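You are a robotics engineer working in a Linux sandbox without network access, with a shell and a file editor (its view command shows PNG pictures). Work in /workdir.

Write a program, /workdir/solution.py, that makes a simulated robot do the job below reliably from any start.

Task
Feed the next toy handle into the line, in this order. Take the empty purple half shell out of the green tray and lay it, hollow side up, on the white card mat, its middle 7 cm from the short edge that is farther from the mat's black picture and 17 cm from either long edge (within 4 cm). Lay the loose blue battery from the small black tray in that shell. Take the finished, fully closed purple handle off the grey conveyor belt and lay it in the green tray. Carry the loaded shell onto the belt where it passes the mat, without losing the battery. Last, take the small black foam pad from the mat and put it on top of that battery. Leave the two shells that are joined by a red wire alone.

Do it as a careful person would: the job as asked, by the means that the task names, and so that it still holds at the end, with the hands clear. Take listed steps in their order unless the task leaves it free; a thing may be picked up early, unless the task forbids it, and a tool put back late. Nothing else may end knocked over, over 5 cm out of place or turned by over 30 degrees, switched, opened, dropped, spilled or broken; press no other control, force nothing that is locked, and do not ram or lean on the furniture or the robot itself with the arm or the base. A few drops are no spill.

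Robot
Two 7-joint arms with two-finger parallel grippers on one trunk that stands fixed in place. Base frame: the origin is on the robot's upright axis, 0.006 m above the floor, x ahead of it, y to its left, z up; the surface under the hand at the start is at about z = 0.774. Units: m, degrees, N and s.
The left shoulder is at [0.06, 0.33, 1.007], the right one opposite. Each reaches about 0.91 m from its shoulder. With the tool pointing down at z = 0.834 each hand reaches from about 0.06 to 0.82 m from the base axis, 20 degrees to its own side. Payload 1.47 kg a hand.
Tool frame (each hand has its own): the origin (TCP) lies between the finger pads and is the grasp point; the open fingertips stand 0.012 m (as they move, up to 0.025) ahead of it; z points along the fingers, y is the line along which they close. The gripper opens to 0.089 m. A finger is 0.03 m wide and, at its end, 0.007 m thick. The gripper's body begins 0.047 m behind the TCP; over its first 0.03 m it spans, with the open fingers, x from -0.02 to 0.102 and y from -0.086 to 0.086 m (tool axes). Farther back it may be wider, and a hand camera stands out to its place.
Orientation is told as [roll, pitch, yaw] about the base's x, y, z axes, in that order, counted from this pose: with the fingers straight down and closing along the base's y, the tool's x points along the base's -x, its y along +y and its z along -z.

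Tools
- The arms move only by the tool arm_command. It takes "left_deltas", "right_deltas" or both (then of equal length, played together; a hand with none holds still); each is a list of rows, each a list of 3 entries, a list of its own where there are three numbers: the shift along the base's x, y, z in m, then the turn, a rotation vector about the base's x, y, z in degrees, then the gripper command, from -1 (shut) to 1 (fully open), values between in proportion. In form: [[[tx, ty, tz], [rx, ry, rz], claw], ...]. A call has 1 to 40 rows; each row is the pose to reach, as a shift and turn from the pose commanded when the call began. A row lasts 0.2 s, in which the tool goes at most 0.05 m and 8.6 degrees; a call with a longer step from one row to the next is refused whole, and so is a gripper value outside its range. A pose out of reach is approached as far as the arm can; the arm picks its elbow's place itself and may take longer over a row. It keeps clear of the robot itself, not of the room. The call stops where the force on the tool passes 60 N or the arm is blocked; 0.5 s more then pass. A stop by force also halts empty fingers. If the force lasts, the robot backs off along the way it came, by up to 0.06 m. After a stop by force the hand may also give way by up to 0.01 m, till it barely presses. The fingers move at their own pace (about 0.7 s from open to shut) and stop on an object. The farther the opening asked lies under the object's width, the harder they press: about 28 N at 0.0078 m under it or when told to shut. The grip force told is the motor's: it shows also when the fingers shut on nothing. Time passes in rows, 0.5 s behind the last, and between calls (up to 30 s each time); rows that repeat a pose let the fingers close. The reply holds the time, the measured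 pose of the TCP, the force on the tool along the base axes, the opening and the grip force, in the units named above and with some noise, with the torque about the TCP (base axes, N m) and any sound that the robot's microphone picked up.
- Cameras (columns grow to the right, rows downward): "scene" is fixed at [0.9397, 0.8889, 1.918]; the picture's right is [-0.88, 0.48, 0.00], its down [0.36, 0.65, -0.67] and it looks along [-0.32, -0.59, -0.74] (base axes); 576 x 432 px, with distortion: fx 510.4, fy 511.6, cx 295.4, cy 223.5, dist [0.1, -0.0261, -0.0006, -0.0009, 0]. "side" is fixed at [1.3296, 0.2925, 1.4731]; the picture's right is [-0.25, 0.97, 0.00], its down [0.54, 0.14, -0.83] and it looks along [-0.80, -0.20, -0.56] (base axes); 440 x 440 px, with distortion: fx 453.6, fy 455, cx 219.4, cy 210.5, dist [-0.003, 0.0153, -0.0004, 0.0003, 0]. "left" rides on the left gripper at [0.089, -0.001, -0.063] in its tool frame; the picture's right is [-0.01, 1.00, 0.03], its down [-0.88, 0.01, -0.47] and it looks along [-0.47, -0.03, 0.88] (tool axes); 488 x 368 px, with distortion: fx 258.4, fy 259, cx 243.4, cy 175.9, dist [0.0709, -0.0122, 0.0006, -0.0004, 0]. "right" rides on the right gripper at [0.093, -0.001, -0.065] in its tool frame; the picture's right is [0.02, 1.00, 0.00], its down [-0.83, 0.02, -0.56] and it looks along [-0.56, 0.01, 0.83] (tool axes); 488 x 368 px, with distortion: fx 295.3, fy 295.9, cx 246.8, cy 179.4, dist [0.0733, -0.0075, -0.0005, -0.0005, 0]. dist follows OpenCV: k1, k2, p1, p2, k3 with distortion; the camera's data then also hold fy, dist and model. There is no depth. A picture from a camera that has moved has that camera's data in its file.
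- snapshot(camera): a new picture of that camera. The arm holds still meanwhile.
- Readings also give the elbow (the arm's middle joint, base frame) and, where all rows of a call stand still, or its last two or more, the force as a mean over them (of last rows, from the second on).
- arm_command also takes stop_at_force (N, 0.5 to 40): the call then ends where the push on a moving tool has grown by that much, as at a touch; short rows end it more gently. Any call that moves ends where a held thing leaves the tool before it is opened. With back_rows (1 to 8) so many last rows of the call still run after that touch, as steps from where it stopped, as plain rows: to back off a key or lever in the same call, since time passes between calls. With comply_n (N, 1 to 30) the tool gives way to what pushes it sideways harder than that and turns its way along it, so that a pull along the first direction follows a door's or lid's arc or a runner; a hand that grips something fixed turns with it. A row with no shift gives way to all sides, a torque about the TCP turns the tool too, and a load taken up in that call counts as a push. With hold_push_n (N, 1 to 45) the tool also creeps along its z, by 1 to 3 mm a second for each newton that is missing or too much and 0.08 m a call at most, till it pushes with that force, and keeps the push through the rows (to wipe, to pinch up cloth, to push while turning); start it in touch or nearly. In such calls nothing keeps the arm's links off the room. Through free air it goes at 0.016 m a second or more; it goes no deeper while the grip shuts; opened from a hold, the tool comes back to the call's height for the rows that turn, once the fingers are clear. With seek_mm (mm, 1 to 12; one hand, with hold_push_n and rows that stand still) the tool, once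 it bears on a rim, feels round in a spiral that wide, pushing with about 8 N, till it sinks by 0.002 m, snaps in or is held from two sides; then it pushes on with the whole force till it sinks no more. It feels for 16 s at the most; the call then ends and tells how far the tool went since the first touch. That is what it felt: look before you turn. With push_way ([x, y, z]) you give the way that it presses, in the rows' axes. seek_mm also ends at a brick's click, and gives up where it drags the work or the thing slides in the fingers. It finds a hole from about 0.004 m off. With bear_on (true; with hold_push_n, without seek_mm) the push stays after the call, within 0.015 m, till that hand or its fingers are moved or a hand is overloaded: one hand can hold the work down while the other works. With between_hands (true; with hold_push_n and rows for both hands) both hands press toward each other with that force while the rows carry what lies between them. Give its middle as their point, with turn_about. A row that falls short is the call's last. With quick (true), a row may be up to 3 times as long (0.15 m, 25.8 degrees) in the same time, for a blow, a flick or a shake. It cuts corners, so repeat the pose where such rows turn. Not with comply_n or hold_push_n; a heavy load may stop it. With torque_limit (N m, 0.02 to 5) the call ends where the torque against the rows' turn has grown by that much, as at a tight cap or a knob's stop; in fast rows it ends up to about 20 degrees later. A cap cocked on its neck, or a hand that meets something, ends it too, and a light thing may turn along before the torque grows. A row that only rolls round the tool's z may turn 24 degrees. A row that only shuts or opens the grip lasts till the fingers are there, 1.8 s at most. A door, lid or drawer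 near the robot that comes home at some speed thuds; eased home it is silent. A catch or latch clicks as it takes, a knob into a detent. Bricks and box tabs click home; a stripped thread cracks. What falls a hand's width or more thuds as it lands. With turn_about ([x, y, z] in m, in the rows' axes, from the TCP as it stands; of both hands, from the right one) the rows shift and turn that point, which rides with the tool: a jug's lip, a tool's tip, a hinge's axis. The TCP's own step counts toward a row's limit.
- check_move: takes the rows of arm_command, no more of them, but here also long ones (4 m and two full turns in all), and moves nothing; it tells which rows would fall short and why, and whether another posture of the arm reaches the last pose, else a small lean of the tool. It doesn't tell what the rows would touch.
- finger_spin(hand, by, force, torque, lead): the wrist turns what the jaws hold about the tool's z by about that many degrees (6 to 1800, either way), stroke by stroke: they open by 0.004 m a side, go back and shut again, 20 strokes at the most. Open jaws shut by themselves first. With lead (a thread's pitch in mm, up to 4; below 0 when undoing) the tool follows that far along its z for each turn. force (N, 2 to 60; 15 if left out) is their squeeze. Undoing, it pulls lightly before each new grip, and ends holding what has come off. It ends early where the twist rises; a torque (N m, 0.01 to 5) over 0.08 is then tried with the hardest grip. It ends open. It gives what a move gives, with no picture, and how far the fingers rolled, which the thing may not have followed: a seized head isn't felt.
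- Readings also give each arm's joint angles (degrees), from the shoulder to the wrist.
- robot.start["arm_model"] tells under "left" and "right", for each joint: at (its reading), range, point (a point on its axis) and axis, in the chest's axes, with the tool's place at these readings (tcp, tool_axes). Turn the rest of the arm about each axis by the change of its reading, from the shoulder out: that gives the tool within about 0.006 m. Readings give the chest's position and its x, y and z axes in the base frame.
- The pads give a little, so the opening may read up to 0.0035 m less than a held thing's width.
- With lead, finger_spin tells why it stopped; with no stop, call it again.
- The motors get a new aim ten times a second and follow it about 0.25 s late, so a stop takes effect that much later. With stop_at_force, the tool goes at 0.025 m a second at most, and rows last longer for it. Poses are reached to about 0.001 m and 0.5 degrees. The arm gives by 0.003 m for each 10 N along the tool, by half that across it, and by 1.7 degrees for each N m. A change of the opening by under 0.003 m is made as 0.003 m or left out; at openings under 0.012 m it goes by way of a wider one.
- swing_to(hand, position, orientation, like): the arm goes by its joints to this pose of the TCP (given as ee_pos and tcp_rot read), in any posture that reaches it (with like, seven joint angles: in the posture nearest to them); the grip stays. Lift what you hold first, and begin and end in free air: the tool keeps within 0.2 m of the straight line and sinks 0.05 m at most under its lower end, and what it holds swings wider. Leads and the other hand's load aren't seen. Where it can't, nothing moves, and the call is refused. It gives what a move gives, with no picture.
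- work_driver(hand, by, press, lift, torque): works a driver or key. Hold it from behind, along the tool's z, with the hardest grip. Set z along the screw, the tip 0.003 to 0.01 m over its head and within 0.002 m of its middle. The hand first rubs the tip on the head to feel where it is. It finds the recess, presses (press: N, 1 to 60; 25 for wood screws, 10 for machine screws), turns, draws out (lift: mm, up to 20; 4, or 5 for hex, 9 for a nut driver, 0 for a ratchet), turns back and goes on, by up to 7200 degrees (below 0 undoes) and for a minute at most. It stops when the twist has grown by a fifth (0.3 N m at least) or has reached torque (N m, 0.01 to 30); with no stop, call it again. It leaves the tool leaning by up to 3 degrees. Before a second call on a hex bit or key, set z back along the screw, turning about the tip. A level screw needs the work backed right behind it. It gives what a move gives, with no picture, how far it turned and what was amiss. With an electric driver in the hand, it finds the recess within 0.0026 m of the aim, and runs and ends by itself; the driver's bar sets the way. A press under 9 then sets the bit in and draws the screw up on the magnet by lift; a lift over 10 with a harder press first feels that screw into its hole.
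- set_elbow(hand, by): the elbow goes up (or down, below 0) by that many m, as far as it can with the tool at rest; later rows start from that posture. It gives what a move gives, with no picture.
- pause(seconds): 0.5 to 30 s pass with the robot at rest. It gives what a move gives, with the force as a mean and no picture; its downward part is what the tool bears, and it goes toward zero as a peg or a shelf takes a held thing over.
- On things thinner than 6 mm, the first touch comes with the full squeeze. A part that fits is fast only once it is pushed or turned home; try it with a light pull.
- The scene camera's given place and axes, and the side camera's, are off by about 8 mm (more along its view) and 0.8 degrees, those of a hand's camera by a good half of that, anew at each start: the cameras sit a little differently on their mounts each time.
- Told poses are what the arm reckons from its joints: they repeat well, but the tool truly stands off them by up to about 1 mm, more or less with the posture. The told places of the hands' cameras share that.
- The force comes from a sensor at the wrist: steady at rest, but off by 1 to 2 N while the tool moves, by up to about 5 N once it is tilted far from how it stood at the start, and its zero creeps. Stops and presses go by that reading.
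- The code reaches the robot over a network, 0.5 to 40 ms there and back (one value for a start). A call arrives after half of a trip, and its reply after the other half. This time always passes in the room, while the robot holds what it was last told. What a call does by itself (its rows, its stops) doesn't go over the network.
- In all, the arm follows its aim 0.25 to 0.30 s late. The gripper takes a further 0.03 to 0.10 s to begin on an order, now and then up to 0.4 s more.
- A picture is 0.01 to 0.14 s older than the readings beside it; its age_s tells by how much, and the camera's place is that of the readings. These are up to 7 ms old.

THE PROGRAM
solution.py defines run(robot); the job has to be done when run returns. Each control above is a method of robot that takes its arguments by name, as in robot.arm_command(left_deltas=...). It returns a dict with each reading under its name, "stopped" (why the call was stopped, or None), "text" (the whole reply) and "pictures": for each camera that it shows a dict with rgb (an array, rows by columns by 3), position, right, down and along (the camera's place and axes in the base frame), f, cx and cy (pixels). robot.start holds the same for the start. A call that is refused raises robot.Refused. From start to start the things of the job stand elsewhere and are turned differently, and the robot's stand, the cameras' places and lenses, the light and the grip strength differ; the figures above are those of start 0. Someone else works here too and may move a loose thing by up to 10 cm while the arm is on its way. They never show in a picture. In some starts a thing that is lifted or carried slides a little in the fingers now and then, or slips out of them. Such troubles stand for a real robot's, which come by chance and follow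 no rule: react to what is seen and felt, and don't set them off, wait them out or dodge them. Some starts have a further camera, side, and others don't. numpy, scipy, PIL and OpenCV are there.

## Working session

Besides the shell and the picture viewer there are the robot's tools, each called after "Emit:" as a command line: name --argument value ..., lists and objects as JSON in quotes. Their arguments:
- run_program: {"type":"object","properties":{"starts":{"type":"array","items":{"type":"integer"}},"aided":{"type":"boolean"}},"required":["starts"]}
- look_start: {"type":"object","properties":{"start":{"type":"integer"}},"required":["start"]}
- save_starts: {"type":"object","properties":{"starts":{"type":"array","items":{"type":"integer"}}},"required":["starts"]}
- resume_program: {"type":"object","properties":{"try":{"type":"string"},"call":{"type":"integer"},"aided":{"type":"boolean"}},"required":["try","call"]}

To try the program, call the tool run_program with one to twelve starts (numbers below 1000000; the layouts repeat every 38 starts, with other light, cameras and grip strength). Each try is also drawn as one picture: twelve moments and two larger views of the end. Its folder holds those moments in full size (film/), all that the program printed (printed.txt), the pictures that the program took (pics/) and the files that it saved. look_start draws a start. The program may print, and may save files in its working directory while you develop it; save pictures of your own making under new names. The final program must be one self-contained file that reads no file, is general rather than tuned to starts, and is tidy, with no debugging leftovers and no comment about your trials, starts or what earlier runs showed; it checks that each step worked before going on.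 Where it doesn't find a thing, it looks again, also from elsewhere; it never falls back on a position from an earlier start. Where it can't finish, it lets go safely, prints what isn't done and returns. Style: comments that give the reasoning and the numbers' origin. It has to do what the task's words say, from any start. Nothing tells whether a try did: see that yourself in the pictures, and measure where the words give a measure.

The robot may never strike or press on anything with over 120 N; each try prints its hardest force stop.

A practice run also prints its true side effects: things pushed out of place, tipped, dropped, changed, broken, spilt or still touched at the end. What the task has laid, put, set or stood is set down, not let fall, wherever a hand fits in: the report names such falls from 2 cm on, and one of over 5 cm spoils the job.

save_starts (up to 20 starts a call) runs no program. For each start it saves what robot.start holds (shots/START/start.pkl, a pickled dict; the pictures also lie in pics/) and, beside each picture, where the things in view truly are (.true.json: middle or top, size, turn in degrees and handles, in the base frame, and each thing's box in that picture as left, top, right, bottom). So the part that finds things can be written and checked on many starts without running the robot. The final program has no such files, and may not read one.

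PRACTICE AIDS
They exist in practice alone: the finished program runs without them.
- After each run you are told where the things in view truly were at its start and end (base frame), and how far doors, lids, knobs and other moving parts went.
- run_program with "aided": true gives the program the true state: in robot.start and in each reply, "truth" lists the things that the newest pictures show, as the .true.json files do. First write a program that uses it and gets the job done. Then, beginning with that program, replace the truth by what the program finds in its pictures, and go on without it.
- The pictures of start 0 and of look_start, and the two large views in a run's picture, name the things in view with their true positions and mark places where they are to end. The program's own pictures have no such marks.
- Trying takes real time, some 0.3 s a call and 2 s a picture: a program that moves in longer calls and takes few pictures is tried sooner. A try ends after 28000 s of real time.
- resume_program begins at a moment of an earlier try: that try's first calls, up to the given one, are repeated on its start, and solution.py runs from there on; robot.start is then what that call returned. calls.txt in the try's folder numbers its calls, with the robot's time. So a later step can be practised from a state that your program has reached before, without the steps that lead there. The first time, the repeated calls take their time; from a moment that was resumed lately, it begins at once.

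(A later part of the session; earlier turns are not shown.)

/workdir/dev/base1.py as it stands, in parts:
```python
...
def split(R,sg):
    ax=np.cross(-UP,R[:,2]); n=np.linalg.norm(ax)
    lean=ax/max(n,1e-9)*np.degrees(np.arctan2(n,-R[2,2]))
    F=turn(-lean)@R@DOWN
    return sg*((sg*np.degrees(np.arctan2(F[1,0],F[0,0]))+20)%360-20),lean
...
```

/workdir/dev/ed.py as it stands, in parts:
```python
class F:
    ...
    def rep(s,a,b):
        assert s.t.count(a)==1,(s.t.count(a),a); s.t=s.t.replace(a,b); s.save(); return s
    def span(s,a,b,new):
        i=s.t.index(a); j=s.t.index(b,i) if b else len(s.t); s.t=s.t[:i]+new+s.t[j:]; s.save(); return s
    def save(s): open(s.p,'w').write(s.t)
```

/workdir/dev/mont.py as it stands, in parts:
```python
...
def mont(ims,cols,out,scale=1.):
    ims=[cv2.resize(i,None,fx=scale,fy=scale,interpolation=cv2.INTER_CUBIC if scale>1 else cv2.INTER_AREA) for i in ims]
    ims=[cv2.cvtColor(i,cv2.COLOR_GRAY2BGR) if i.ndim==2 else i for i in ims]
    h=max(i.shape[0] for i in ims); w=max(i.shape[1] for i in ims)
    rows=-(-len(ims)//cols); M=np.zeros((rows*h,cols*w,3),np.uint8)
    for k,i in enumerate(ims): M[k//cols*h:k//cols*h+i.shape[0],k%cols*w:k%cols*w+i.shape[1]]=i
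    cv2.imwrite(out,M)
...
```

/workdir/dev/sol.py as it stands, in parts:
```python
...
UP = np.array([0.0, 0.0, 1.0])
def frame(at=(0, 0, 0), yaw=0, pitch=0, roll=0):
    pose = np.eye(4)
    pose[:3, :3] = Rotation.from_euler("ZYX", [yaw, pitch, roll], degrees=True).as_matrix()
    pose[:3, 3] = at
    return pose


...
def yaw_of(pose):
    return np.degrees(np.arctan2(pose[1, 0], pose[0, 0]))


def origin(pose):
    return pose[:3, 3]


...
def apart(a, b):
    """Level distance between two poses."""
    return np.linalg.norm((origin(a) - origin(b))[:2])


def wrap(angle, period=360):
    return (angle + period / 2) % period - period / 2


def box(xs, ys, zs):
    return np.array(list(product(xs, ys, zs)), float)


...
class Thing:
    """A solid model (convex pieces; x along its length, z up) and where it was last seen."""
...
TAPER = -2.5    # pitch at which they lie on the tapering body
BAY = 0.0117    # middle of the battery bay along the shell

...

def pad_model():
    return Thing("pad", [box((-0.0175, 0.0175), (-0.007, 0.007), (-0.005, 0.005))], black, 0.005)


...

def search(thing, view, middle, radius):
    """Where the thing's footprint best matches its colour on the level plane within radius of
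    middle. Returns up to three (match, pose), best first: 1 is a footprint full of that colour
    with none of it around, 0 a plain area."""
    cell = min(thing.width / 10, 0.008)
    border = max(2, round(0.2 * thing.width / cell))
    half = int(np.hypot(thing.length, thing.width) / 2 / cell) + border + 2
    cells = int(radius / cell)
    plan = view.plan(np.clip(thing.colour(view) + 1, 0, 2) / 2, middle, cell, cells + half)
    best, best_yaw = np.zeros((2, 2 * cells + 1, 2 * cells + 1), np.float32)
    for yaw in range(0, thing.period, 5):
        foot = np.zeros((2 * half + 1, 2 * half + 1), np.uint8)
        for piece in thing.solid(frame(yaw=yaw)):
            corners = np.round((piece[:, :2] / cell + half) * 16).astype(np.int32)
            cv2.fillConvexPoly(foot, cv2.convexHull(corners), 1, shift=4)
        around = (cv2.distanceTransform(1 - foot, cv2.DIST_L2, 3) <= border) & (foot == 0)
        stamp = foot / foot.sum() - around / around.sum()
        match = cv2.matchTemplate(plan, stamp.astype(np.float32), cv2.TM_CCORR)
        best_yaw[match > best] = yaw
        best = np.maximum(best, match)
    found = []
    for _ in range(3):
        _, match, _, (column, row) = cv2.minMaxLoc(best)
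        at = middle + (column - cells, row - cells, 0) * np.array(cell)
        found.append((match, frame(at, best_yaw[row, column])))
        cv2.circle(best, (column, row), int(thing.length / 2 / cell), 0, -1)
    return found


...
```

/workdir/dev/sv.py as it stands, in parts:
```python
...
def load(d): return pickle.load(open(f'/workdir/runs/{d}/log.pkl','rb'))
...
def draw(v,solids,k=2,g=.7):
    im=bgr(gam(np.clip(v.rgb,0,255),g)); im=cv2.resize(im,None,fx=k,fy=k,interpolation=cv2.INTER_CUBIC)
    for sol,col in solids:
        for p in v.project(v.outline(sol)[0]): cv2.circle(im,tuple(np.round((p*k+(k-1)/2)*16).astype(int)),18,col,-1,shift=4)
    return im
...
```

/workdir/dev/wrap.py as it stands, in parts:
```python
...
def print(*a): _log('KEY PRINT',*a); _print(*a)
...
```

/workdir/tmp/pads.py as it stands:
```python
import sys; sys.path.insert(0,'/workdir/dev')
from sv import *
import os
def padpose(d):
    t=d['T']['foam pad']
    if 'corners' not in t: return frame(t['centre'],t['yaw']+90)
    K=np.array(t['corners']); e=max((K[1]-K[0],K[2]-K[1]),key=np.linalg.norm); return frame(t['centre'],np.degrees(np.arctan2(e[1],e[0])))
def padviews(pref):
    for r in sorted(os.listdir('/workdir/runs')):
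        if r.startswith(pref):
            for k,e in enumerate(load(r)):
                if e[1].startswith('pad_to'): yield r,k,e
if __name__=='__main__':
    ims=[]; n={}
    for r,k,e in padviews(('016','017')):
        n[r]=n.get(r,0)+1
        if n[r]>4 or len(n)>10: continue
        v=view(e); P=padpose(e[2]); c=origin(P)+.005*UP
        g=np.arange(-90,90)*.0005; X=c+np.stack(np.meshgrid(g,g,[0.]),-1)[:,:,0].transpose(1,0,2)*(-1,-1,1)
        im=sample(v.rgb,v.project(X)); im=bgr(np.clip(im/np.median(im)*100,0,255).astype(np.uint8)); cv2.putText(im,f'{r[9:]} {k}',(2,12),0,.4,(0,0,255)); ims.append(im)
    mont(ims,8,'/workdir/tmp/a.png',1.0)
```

```bash
cd /workdir; cat tmp/pd.py; cat dev/mk; cat dev/wrap.py; cat dev/padaid.py; cat dev/key; cat dev/lg; cat dev/ed.py
```

```text
from pads import *
import time
def search_block(thing, views, middle, radius, S=0.03, RI=0.02, SAT=0.3, sig=0.6, hp=2.0, eps=0.03, er=3, dk=-0.8, comb=np.mean, pw=2):
    cell=0.001; cells=int(radius/cell)+30
    top=middle+thing.height/2*UP; stacks=[]
    for view in views:
        light=cv2.GaussianBlur(view.plan(view.light,top,cell,cells),(0,0),sig)
        grey=view.plan(np.hypot(view.blue,view.red)<SAT,top,cell,cells)
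        plain=np.clip(1.5-np.hypot(*np.gradient(light))/RI,0,1)*(light<dk)*grey
        gy,gx=np.gradient(light-cv2.GaussianBlur(light,(0,0),hp)); ry,rx=np.gradient(light)
        keep=cv2.erode(grey,np.ones((er,er)))*(gx*rx+gy*ry>0.25*(rx**2+ry**2))*np.minimum(1,np.hypot(rx,ry)/(np.hypot(gx,gy)+1e-6))
        stacks.append(np.dstack([gx*keep,gy*keep,plain]).astype(np.float32))
    a,b=round(thing.length/2/cell-.1),round(thing.width/2/cell)
    found=[]
    for yaw in range(0,180,5):
        M=cv2.getRotationMatrix2D((cells,cells),yaw,1); c,s=M[0,:2]; sides=[]; pl=[]
        for st in stacks:
            x,y,p=cv2.split(cv2.warpAffine(st,M,light.shape))
            du=cv2.dilate(np.abs(cv2.blur(np.clip((c*x+s*y)/S,-1,1),(1,2*b-1))),np.ones((1,3)))
            dv=cv2.dilate(np.abs(cv2.blur(np.clip((c*y-s*x)/S,-1,1),(2*a-1,1))),np.ones((3,1)))
            sides.append([np.roll(du,k,1) for k in(-a,a)]+[np.roll(dv,k,0) for k in(-b,b)]); pl.append(cv2.blur(p,(2*a-5,2*b-5)))
        m=(np.prod(comb(sides,axis=0)+eps,axis=0)**.25-eps)*np.mean(pl,axis=0)**pw
        for _ in range(3):
            _,v,_,at=cv2.minMaxLoc(m); cv2.circle(m,at,20,0,-1)
            found.append((v,frame(middle,yaw)@frame(((at[0]-cells)*cell,(at[1]-cells)*cell,0))))
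    found.sort(key=lambda f:-f[0]); out=[]
    for f in found:
        if all(apart(f[1],o[1])>0.015 for o in out): out.append(f)
    return out[:3]
if __name__=='__main__':
    D={}
    for r,k,e in padviews(('016','017')):
        if len(D.setdefault(r,[]))<4: D[r].append((view(e),padpose(e[2])))
    pad=pad_model()
    for kw in eval(sys.argv[1]):
      for sets in ([[0],[1],[2],[3]],[[1,2],[2,3],[0,1]]):
        R=[]; t=time.time()
        for r,vs in D.items():
          for ix in sets:
            P=vs[0][1]; f=search_block(pad,[vs[i][0] for i in ix],origin(P)+(.0203,-.0304,0),.14,**kw)
            good=[x for x in f if apart(x[1],P)<.006]; bad=[x for x in f if apart(x[1],P)>=.006]
            R.append((good[0][0] if good else 0,bad[0][0],apart(good[0][1],P)*1e3 if good else 99,abs(wrap(yaw_of(good[0][1])-yaw_of(P),180)) if good else 99))
            if len(sys.argv)>2 and (R[-1][0]<R[-1][1]+.15): print(r,ix,np.round(R[-1],2),np.round((origin(bad[0][1])-origin(P))*1e3))
        R=np.array(R); print(kw,len(ix),'true',np.round(np.percentile(R[:,0],[0,10,50]),2),'false',np.round(np.percentile(R[:,1],[50,90,100]),2),'ratio',np.round(np.percentile(R[:,0]/R[:,1],[0,10,50]),2),'err',np.round(np.percentile(R[:,2:],95,axis=0),1),'%.2fs'%((time.time()-t)/len(R)))
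#!/bin/bash
cd /workdir; cat dev/p1.py dev/p2.py dev/p3.py > dev/sol.py
cp dev/sol.py solution.py; for f in "$@"; do cat dev/$f.py >> solution.py; done; python3 -m py_compile solution.py && wc -l dev/sol.py


# ======================= development logging =======================
import pickle, traceback, time
np.set_printoptions(precision=4,suppress=True,linewidth=220)
_LOG=open('log.txt','w'); _PICS=[]; _T={}; _J=[None]; _LAST={}
_NAMES={'shell':'spare back shell','battery':'spare battery','handle':'finished handle number eleven','pad':'foam pad','green tray':'shell tray','black tray':'small parts tray','mat':'card mat_top'}
def _log(*a): _LOG.write(' '.join(map(str,a))+'\n'); _LOG.flush()
_print=print
def print(*a): _log('KEY PRINT',*a); _print(*a)
def _upd(d):
    for t in d.get('truth',[]): _T[t['name']+('_top' if 'top' in t else '')]=t
def _true(name):
    t=_T.get(_NAMES.get(name))
    if not t: return None
    if 'corners' in t:
        K=np.array(t['corners']); e=max((K[1]-K[0],K[2]-K[1]),key=np.linalg.norm); return frame(t['centre'],np.degrees(np.arctan2(e[1],e[0])))
    if name=='mat': return frame(t['top'],t['yaw']%180)
    return frame(t['centre'],t['yaw']+90)@frame({'shell':(-.0004,0,.0093),'handle':(-.0033,0,0),'green tray':(0,0,.022),'black tray':(0,0,.009)}.get(name,(0,0,0)))
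class _Spy:
    def __init__(s,r): s.r=r; s.Refused=r.Refused; s.start=r.start; _upd(r.start); _LAST.update({k:v for k,v in r.start.items() if k!='pictures'})
    def __getattr__(s,n): return getattr(s.r,n)
    def arm_command(s,**kw):
        h='left' if 'left_deltas' in kw else 'right'; L=s.r.arm_command(**kw); _upd(L); _LAST.update(L)
        _log(' ',h[0],L['time'],'n',len(kw[h+'_deltas']),L[h+'_ee_pos'],np.round(angles(frame((0,0,0),*L[h+'_tcp_rot'][::-1])@frame(yaw=180))).astype(int),'w',L[h+'_width'],L[h+'_finger_force'],'F',L[h+'_wrist_force'],'q',np.round(L[h+'_joint angles']).astype(int),'T' if 'stop_at_force' in kw else '',('TOUCH' if 'as was asked' in L['stopped'] else 'KEY '+L['stopped']) if L['stopped'] else '',*['KEY '+k+str(v) for k,v in L.items() if not k.startswith(('left_','right_','left joints','right joints','chest','t','pictures','stop'))])
        return L
    def snapshot(s,camera):
        d=s.r.snapshot(camera=camera); _upd(d); J=_J[0]; x={}
        if J:
            x={'level':J.level,'belt_level':J.belt_level,'poses':{t.name:t.pose for t in vars(J).values() if isinstance(t,Thing)}}
            for h in J.hands:
                if h.name==camera: x.update(mount_error=h.mount_error,cast=h.cast,hand=h.pose,width=h.width,load=h.load and h.load.name)
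        tag='/'.join(f.name for f in traceback.extract_stack()[:-1] if f.name in vars(Job) or f.name=='calibrate').replace('complete/','')
        _PICS.append((camera,tag,{**_LAST,**d,**x,'fits':[],'T':dict(_T)})); _log('snap',len(_PICS)-1,camera,tag)
        if x.get('load') and _true(x['load']) is not None: _log('    in hand',x['load'],np.round(into(x['hand'],origin(_true(x['load'])))*1e3,1),_T[_NAMES[x['load']]].get('tilt'))
        return d
_fit=fit
def fit(thing,pose,views,*a,**k):
    P,q=_fit(thing,pose,views,*a,**k); t=_true(thing.name)
    _log('    fit',thing.name,'q %.2f'%q,origin(P),np.round(angles(P),1),*(['err',np.round(into(t,origin(P))*1e3,1),'%.1f'%wrap(yaw_of(P)-yaw_of(t),thing.period)] if t is not None else []))
    _PICS[-1][2]['fits'].append((thing.name,thing.solid(P),q,P)); return P,q
_search=search
def search(thing,*a):
    f=_search(thing,*a); _log('    search',thing.name,*['%.2f %s'%(m,np.round(origin(p)[:2],3)) for m,p in f if m>.15]); return f
_complete=Job.complete
def complete(self,step):
    _J[0]=self; r=_complete(self,step); _log('KEY STEP',step.__name__,r,'t',_LAST['time']); return r
Job.complete=complete
_T0={}
def _judge(s):
    if not _T: return
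    s.snapshot('scene'); S,B,P,H,G=map(_true,('shell','battery','pad','handle','green tray')); belt=_T['conveyor belt_top']
    r=lambda a:np.round(a*1e3).astype(int)
    _log('KEY END shell',r(into(frame(belt['top'],belt['yaw']),origin(S))),_T['spare back shell']['tilt'],'bat',r(into(S,origin(B))),'pad',P is not None and r(into(S,origin(P))),'handle',r(into(G,origin(H))))
_run=run
def run(robot):
    try: s=_Spy(robot); _T0.update(_T); _run(s); _judge(s)
    except Exception: _log('KEY',traceback.format_exc()); raise
    finally: pickle.dump(_PICS,open('log.pkl','wb'))
_spot=Job.spot; _find=Job.find
def spot(self,thing,view,near,radius):
    if thing is not self.pad: return _spot(self,thing,view,near,radius)
    thing.pose=_true('pad'); return True
def find(self,thing,near=None,radius=0.35):
    if thing is not self.pad: return _find(self,thing,near,radius)
    self.look(self.mat.pose@frame((0.1,0,0),90),0.3)
    for t in (0,90): v=self.look(_true('pad'),0.18,t)
    thing.pose=_true('pad'); return v
Job.spot=spot; Job.find=find
_still=Job.still_there
def still_there(self,thing,view):
    if thing is not self.pad: return _still(self,thing,view)
    return apart(_true('pad'),thing.pose)<0.005
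Job.still_there=still_there
def pad_to_battery(self):
    if self.pad.pose is not None and apart(self.pad.pose,self.shell.pose)<0.03:
        self.find(self.shell); self.look(self.bay(),0.17); self.look(self.bay(),0.17,90)
        if apart(_true('pad'),_true('battery'))<0.02: return True
    self.find(self.pad, self.mat.pose, 0.3)
    seat = frame((BAY, 0, 0.0168))
    self.place_on(self.shell, seat, *self.bring(self.pad, [self.ground(self.shell.pose) @ seat]))
Job.pad_to_battery=pad_to_battery
#!/bin/bash
cd /workdir/runs; n=${1:-$(ls | tail -1 | cut -d_ -f1)}
for d in ${n}_*; do echo "== $d: $(grep 'KEY STEP' $d/log.txt | awk '{printf "%s:%s@%d ", substr($3,1,9), substr($4,1,1), $6}')"; grep -n KEY $d/log.txt | grep -v 'KEY STEP' | grep -v 'All steps' | sed -E 's/: +[lr] [0-9.]+ n .*KEY/: /' | cut -c1-170 | head -${2:-8}; done
#!/bin/bash
sed -n $2p /workdir/runs/$1/log.txt | sed -E 's/ q \[[^]]*\]//; s/, / /g; s/ +/ /g; s/\b0\././g' | cut -c1-${3:-150}
class F:
    def __init__(s,n): s.p=f'/workdir/dev/{n}.py'; s.t=open(s.p).read()
    def rep(s,a,b):
        assert s.t.count(a)==1,(s.t.count(a),a); s.t=s.t.replace(a,b); s.save(); return s
    def span(s,a,b,new):
        i=s.t.index(a); j=s.t.index(b,i) if b else len(s.t); s.t=s.t[:i]+new+s.t[j:]; s.save(); return s
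    def save(s): open(s.p,'w').write(s.t)
```

View /workdir/start0/pics/000_scene.png

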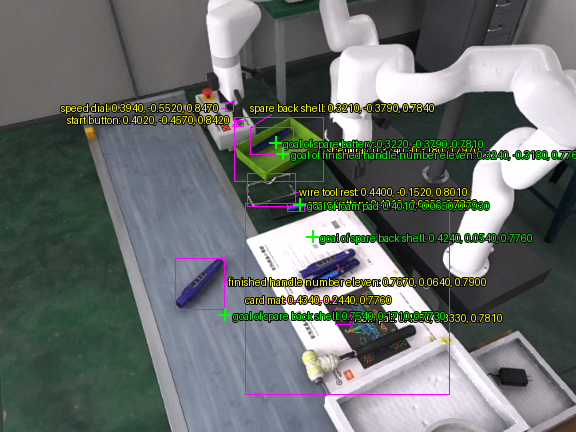

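```bash
cd /workdir; cat tmp/pads.py; cat tmp/pd3.py; cat dev/sv.py; cat tmp/t7.py; ls runs | tr '\n' ' '; du -sh runs; df -h . | tail -1
```

```text
import sys; sys.path.insert(0,'/workdir/dev')
from sv import *
import os
def padpose(d):
    t=d['T']['foam pad']
    if 'corners' not in t: return frame(t['centre'],t['yaw']+90)
    K=np.array(t['corners']); e=max((K[1]-K[0],K[2]-K[1]),key=np.linalg.norm); return frame(t['centre'],np.degrees(np.arctan2(e[1],e[0])))
def padviews(pref):
    for r in sorted(os.listdir('/workdir/runs')):
        if r.startswith(pref):
            for k,e in enumerate(load(r)):
                if e[1].startswith('pad_to'): yield r,k,e
if __name__=='__main__':
    ims=[]; n={}
    for r,k,e in padviews(('016','017')):
        n[r]=n.get(r,0)+1
        if n[r]>4 or len(n)>10: continue
        v=view(e); P=padpose(e[2]); c=origin(P)+.005*UP
        g=np.arange(-90,90)*.0005; X=c+np.stack(np.meshgrid(g,g,[0.]),-1)[:,:,0].transpose(1,0,2)*(-1,-1,1)
        im=sample(v.rgb,v.project(X)); im=bgr(np.clip(im/np.median(im)*100,0,255).astype(np.uint8)); cv2.putText(im,f'{r[9:]} {k}',(2,12),0,.4,(0,0,255)); ims.append(im)
    mont(ims,8,'/workdir/tmp/a.png',1.0)
from pd import *
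pad=pad_model(); ims=[]; bat=battery_model()
for r in ('017_start0','017_start13','017_start15','017_start24','017_start30','017_start35','017_start37'):
    L=load(r); o=[]
    k0=[i for i,e in enumerate(L) if e[1].startswith('shell_to_belt')][-1]
    for k in (k0,-4,-3,-2):
        e=L[k]; v=view(e); S=e[2]['poses']['shell']
        for f in e[2]['fits']:
            if f[0]=='shell': S=f[3]
        seat=S@frame((BAY,0,.0045)); P,q=fit(pad,seat,[v],np.array([.005,.002,.0005,6,1,3]),(8,4,2))
        f=search_block(pad,[v],origin(seat),.015)
        c=v.project(origin(seat)); k2=np.linalg.norm(origin(v.pose)-origin(seat))/.17*1.5
        im=draw(v,[(pad.solid(P),(0,255,255))],k2,.6); x,y=(c*k2).astype(int); ims.append(cv2.getRectSubPix(im,(180,180),(float(x),float(y))))
        sp=out_of(S@frame((BAY,0,-.001)),box(np.linspace(-.024,.024,13),(0,),(0,)))
        o.append('q %.2f m %.2f e %s '%(q,f[0][0],np.round(into(padpose(e[2]),origin(P))[:2]*1e3) if k<0 else '')+''.join('b' if z>0 else '.' for z in sample(blue(v),v.project(sp)[None])[0]))
    print(r[9:],*o,sep=' | ')
mont(ims,8,'a.png',1)
"""sv.py cols scale run:idx,idx ... -> tmp/a.png with fitted outlines"""
import sys; sys.path.insert(0,'/workdir/dev')
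from util import *
from sol import *
def load(d): return pickle.load(open(f'/workdir/runs/{d}/log.pkl','rb'))
def view(e):
    c,t,d=e
    if 'hand' not in d: return View(d['pictures'][c])
    v=View(d['pictures'][c],d['mount_error'],d['cast'])
    if 'calibrate' not in t: v.hidden|=v.cover([out_of(d['hand'],p) for p in fingers(d['width'])],3)
    return v
def draw(v,solids,k=2,g=.7):
    im=bgr(gam(np.clip(v.rgb,0,255),g)); im=cv2.resize(im,None,fx=k,fy=k,interpolation=cv2.INTER_CUBIC)
    for sol,col in solids:
        for p in v.project(v.outline(sol)[0]): cv2.circle(im,tuple(np.round((p*k+(k-1)/2)*16).astype(int)),18,col,-1,shift=4)
    return im
if __name__=='__main__':
    ims=[]
    for spec in sys.argv[3:]:
        d,ks=spec.split(':'); L=load(d)
        for k in map(int,ks.split(',')):
            im=draw(view(L[k]),[(f[1],(0,255,255)) for f in L[k][2]['fits']]); cv2.putText(im,f'{d} {k} {L[k][1]}',(5,25),0,0.8,(0,0,255),2); ims.append(im)
    mont(ims,int(sys.argv[1]),'/workdir/tmp/a.png',float(sys.argv[2])/2)
import sys; sys.path.insert(0,'dev')
from sv import *
import os
def tr(d,n,off=(0,0,0)): t=d['T'][n]; return frame(t['centre'],t['yaw']+90)@frame(off)
for r in sorted(os.listdir('runs')):
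    if not r.startswith(tuple(sys.argv[1:])): continue
    L=load(r); o=[r]
    for k,(c,t,d) in enumerate(L):
        if t=='battery_to_shell/place_on':
            S=tr(d,'spare back shell',(-.0004,0,.0093)); B=tr(d,'spare battery'); H=frame((0,0,0),yaw_of(d['hand'])); f={x[0]:x[3] for x in d['fits']}
            e=lambda a,b:np.round(into(H,origin(a)-origin(b))*1e3,1)
            d2=L[k+1][2]; S2=tr(d2,'spare back shell',(-.0004,0,.0093))
            o+=[c[0],'lean %3d'%-angles(d['hand'])[1],'neck','cam ' if abs(wrap(yaw_of(S)-yaw_of(H)))<90 else 'away','shell',e(f['shell'],S),'bat',e(f['battery'],B),'after',np.round(into(S2,origin(tr(d2,'spare battery')))*1e3,1),d2['T']['spare battery']['tilt'],'lev %.1f'%((d['level']-d['T']['card mat_top']['top'][2])*1e3)]
    print(*o)
003_start0 004_start0 005_start0 006_start0 007_start1 007_start2 007_start3 008_start1 009_start2 010_start2 011_start2 012_start2 012_start26 013_start26 014_start2 015_start26 016_start2 016_start26 017_start0 017_start13 017_start15 017_start19 017_start22 017_start24 017_start30 017_start32 017_start35 017_start37 968M	runs
/dev/vda        252G  2.5G   79G   4% /
```

```bash
cd /workdir/dev; cat > /tmp/e1.py <<'EOF'
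from ed import F
p=F('p1')
p.rep('BAY = 0.0117 ','BAY = 0.012  ')
p.t+='''

def search_block(thing, views, middle, radius):
    """Like search(), for the pad, whose colour is that of the black picture under it. It is told
    by its top: a plain dark rectangle with a faint but sharp edge on all four sides. Printed
    shapes lie lower, so they don't show at the same place in views from different sides."""
    cell = 0.001
    cells, top = int((radius + thing.length) / cell), middle + thing.height / 2 * UP
    plans = []
    for view in views:
        light = cv2.GaussianBlur(view.plan(view.light, top, cell, cells), (0, 0), 0.6)
        grey = view.plan(np.hypot(view.blue, view.red) < 0.3, top, cell, cells)
        slope = np.array(np.gradient(light))
        sharp = np.array(np.gradient(light - cv2.GaussianBlur(light, (0, 0), 2)))   # no soft shadows
        # Left out are the picture's coloured lines and the echoes that flank a sharpened edge.
        real = cv2.erode(grey, np.ones((3, 3))) * ((sharp * slope).sum(0) > (slope ** 2).sum(0) / 4)
        sharp *= real * np.minimum(1, np.hypot(*slope) / (np.hypot(*sharp) + 1e-6))
        # Brightness changes by under 1 % a cell within a face, by 3 % and more across an edge.
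        plain = np.clip(1.5 - np.hypot(*slope) / 0.02, 0, 1) * (light < -0.8) * grey
        plans.append(np.dstack([*sharp / 0.03, plain]).astype(np.float32))
    long, wide = int(thing.length / 2 / cell), int(thing.width / 2 / cell)
    found = []
    for yaw in range(0, 180, 5):
        turn = cv2.getRotationMatrix2D((cells, cells), yaw, 1)
        cos, sin = turn[0, :2]
        cues = []
        for plan in plans:
            y, x, plain = cv2.split(cv2.warpAffine(plan, turn, plan.shape[:2]))
            ends = np.abs(cv2.blur(np.clip(cos * x + sin * y, -1, 1), (1, 2 * wide - 1)))
            sides = np.abs(cv2.blur(np.clip(cos * y - sin * x, -1, 1), (2 * long - 1, 1)))
            cues.append([cv2.dilate(ends, np.ones((1, 3))), cv2.dilate(sides, np.ones((3, 1))),
                         cv2.blur(plain, (2 * long - 5, 2 * wide - 5))])
        ends, sides, plain = np.mean(cues, axis=0)
        edges = [np.roll(ends, k, 1) for k in (-long, long)] + [np.roll(sides, k, 0) for k in (-wide, wide)]
        match = (np.prod(np.add(edges, 0.03), axis=0) ** 0.25 - 0.03) * plain ** 2
        found += [(value, frame(middle, yaw) @ frame(cell * at)) for value, at in peaks(match, long)]
    best = []
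    for match, pose in sorted(found, key=lambda one: -one[0]):
        if len(best) < 3 and all(apart(pose, other) > thing.width for _, other in best):
            best.append((match, pose))
    return best
'''
p.save()
p.span('''    found = []
    for _ in range(3):
        _, match, _, (column, row) = cv2.minMaxLoc(best)''','''

def search_block''','''    return [(match, frame(middle + cell * at, best_yaw[at[1] + cells, at[0] + cells]))
            for match, at in peaks(best, int(thing.length / 2 / cell))]
''')
p.rep('''def search(thing, view, middle, radius):''','''def peaks(values, spacing):
    """The three highest peaks of a square map, each with its place in cells from the middle."""
    values, middle = values.copy(), len(values) // 2
    for _ in range(3):
        _, value, _, (column, row) = cv2.minMaxLoc(values)
        yield value, np.array([column - middle, row - middle, 0])
        cv2.circle(values, (column, row), spacing, 0, -1)


def search(thing, view, middle, radius):''')
p.rep('''def pad_model():
    return Thing("pad", [box((-0.0175, 0.0175), (-0.007, 0.007), (-0.005, 0.005))], black, 0.005)
''','''def pad_model():
    return Thing("pad", [box((-0.0175, 0.0175), (-0.0072, 0.0072), (-0.005, 0.005))], black, 0.005)
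''')
EOF
python3 /tmp/e1.py && ./mk && cd ../tmp && cat > pd4.py <<'EOF'
from pads import *
import time
D={}
for r,k,e in padviews(('016','017')):
    if len(D.setdefault(r,[]))<4: D[r].append((view(e),padpose(e[2])))
pad=pad_model()
for sets in ([[0],[1],[2],[3]],[[1,2],[2,3],[0,1]]):
    R=[]; t=time.time()
    for r,vs in D.items():
      for ix in sets:
        P=vs[0][1]; f=search_block(pad,[vs[i][0] for i in ix],origin(P)+(.0203,-.0304,0),.14)
        good=[x for x in f if apart(x[1],P)<.006]; bad=[x for x in f if apart(x[1],P)>=.006]
        R.append((good[0][0] if good else 0,bad[0][0],apart(good[0][1],P)*1e3 if good else 99,abs(wrap(yaw_of(good[0][1])-yaw_of(P),180)) if good else 99))
    R=np.array(R); print(len(ix),'true',np.round(np.percentile(R[:,0],[0,10,50]),2),'false',np.round(np.percentile(R[:,1],[50,90,100]),2),'ratio',np.round(np.percentile(R[:,0]/R[:,1],[0,10,50]),2),'err',np.round(np.percentile(R[:,2:],95,axis=0),1),'%.2fs'%((time.time()-t)/len(R)))
ims=[]
for r,tag in (('017_start0','battery_to_shell/place_on'),('017_start0','shell_to_belt/bring/take/hover'),('017_start0','pad_to_battery/place_on'),('017_start13','shell_to_mat/bring/take/hover')):
    L=[e for e in load(r) if e[1]==tag]; v=view(L[0]); ims.append(draw(v,[],2,.6)[100:700,240:740])
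mont(ims,4,'a.png',.75)
EOF
python3 pd4.py
```

```text
Traceback (most recent call last):
  File "/tmp/e1.py", line 1, in <module>
    from ed import F
ModuleNotFoundError: No module named 'ed'
python3.13: can't open file '/workdir/dev/pd4.py': [Errno 2] No such file or directory
```

View /workdir/tmp/a.png

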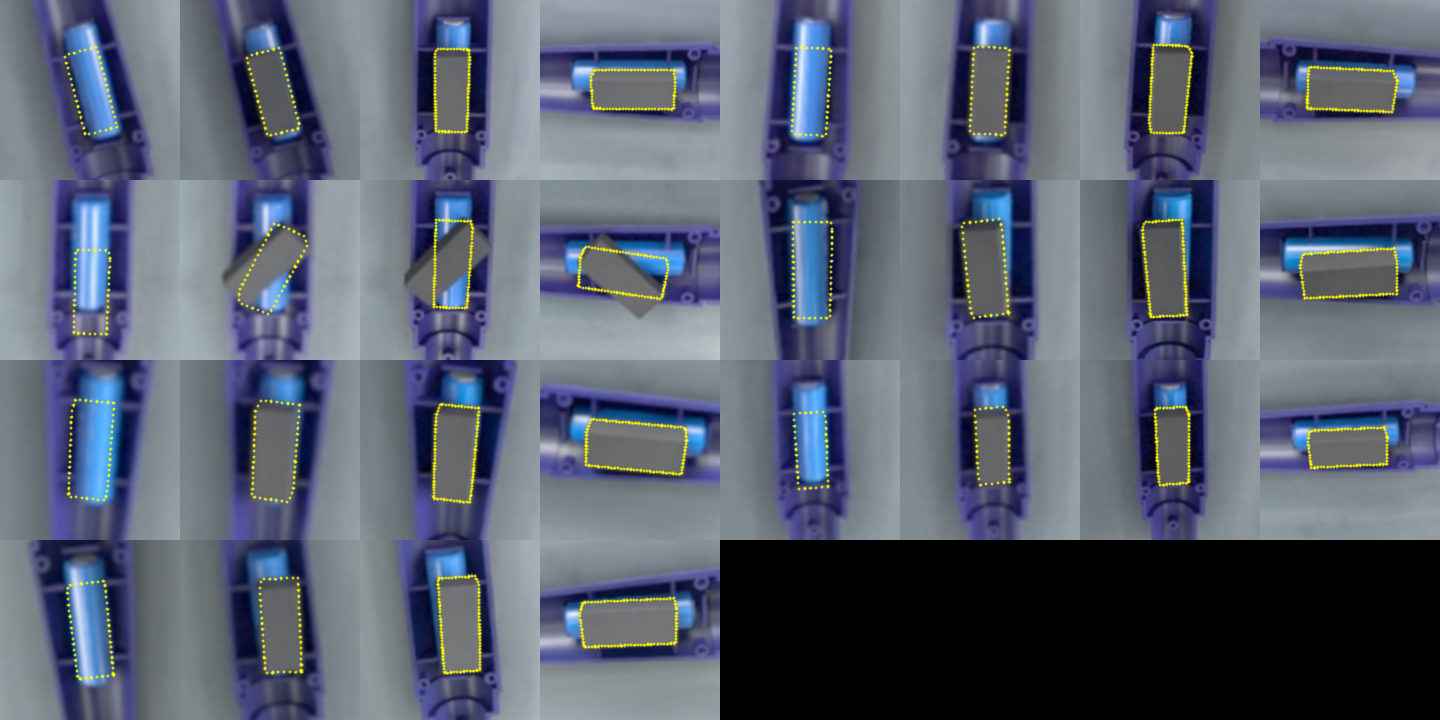

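```bash
cd /workdir/dev; python3 - < /tmp/e1.py && ./mk; cd ../tmp; cat > pd4.py <<'EOF'
from pads import *
import time
D={}
for r,k,e in padviews(('016','017')):
    if len(D.setdefault(r,[]))<4: D[r].append((view(e),padpose(e[2])))
pad=pad_model()
for sets in ([[0],[1],[2],[3]],[[1,2],[2,3],[0,1]]):
    R=[]; t=time.time()
    for r,vs in D.items():
      for ix in sets:
        P=vs[0][1]; f=search_block(pad,[vs[i][0] for i in ix],origin(P)+(.0203,-.0304,0),.14)
        good=[x for x in f if apart(x[1],P)<.006]; bad=[x for x in f if apart(x[1],P)>=.006]
        R.append((good[0][0] if good else 0,bad[0][0],apart(good[0][1],P)*1e3 if good else 99,abs(wrap(yaw_of(good[0][1])-yaw_of(P),180)) if good else 99))
    R=np.array(R); print(len(ix),'true',np.round(np.percentile(R[:,0],[0,10,50]),2),'false',np.round(np.percentile(R[:,1],[50,90,100]),2),'ratio',np.round(np.percentile(R[:,0]/R[:,1],[0,10,50]),2),'err',np.round(np.percentile(R[:,2:],95,axis=0),1),'%.2fs'%((time.time()-t)/len(R)))
ims=[]
for r,tag in (('017_start0','shell_to_belt/bring/take/hover'),('017_start13','shell_to_mat/bring/take/hover')):
    L=[e for e in load(r) if e[1]==tag]; v=view(L[0]); ims.append(draw(v,[],3,.5)[250:950,480:980])
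mont(ims,2,'a.png',1)
EOF
python3 pd4.py
```

```text
1045 dev/sol.py
1 true [0.34 0.51 0.63] false [0.32 0.38 0.39] ratio [1.28 1.51 1.89] err [2.5 3.5] 0.29s
2 true [0.42 0.55 0.69] false [0.22 0.26 0.29] ratio [2.04 2.26 3.03] err [2.3 3.3] 0.35s
```

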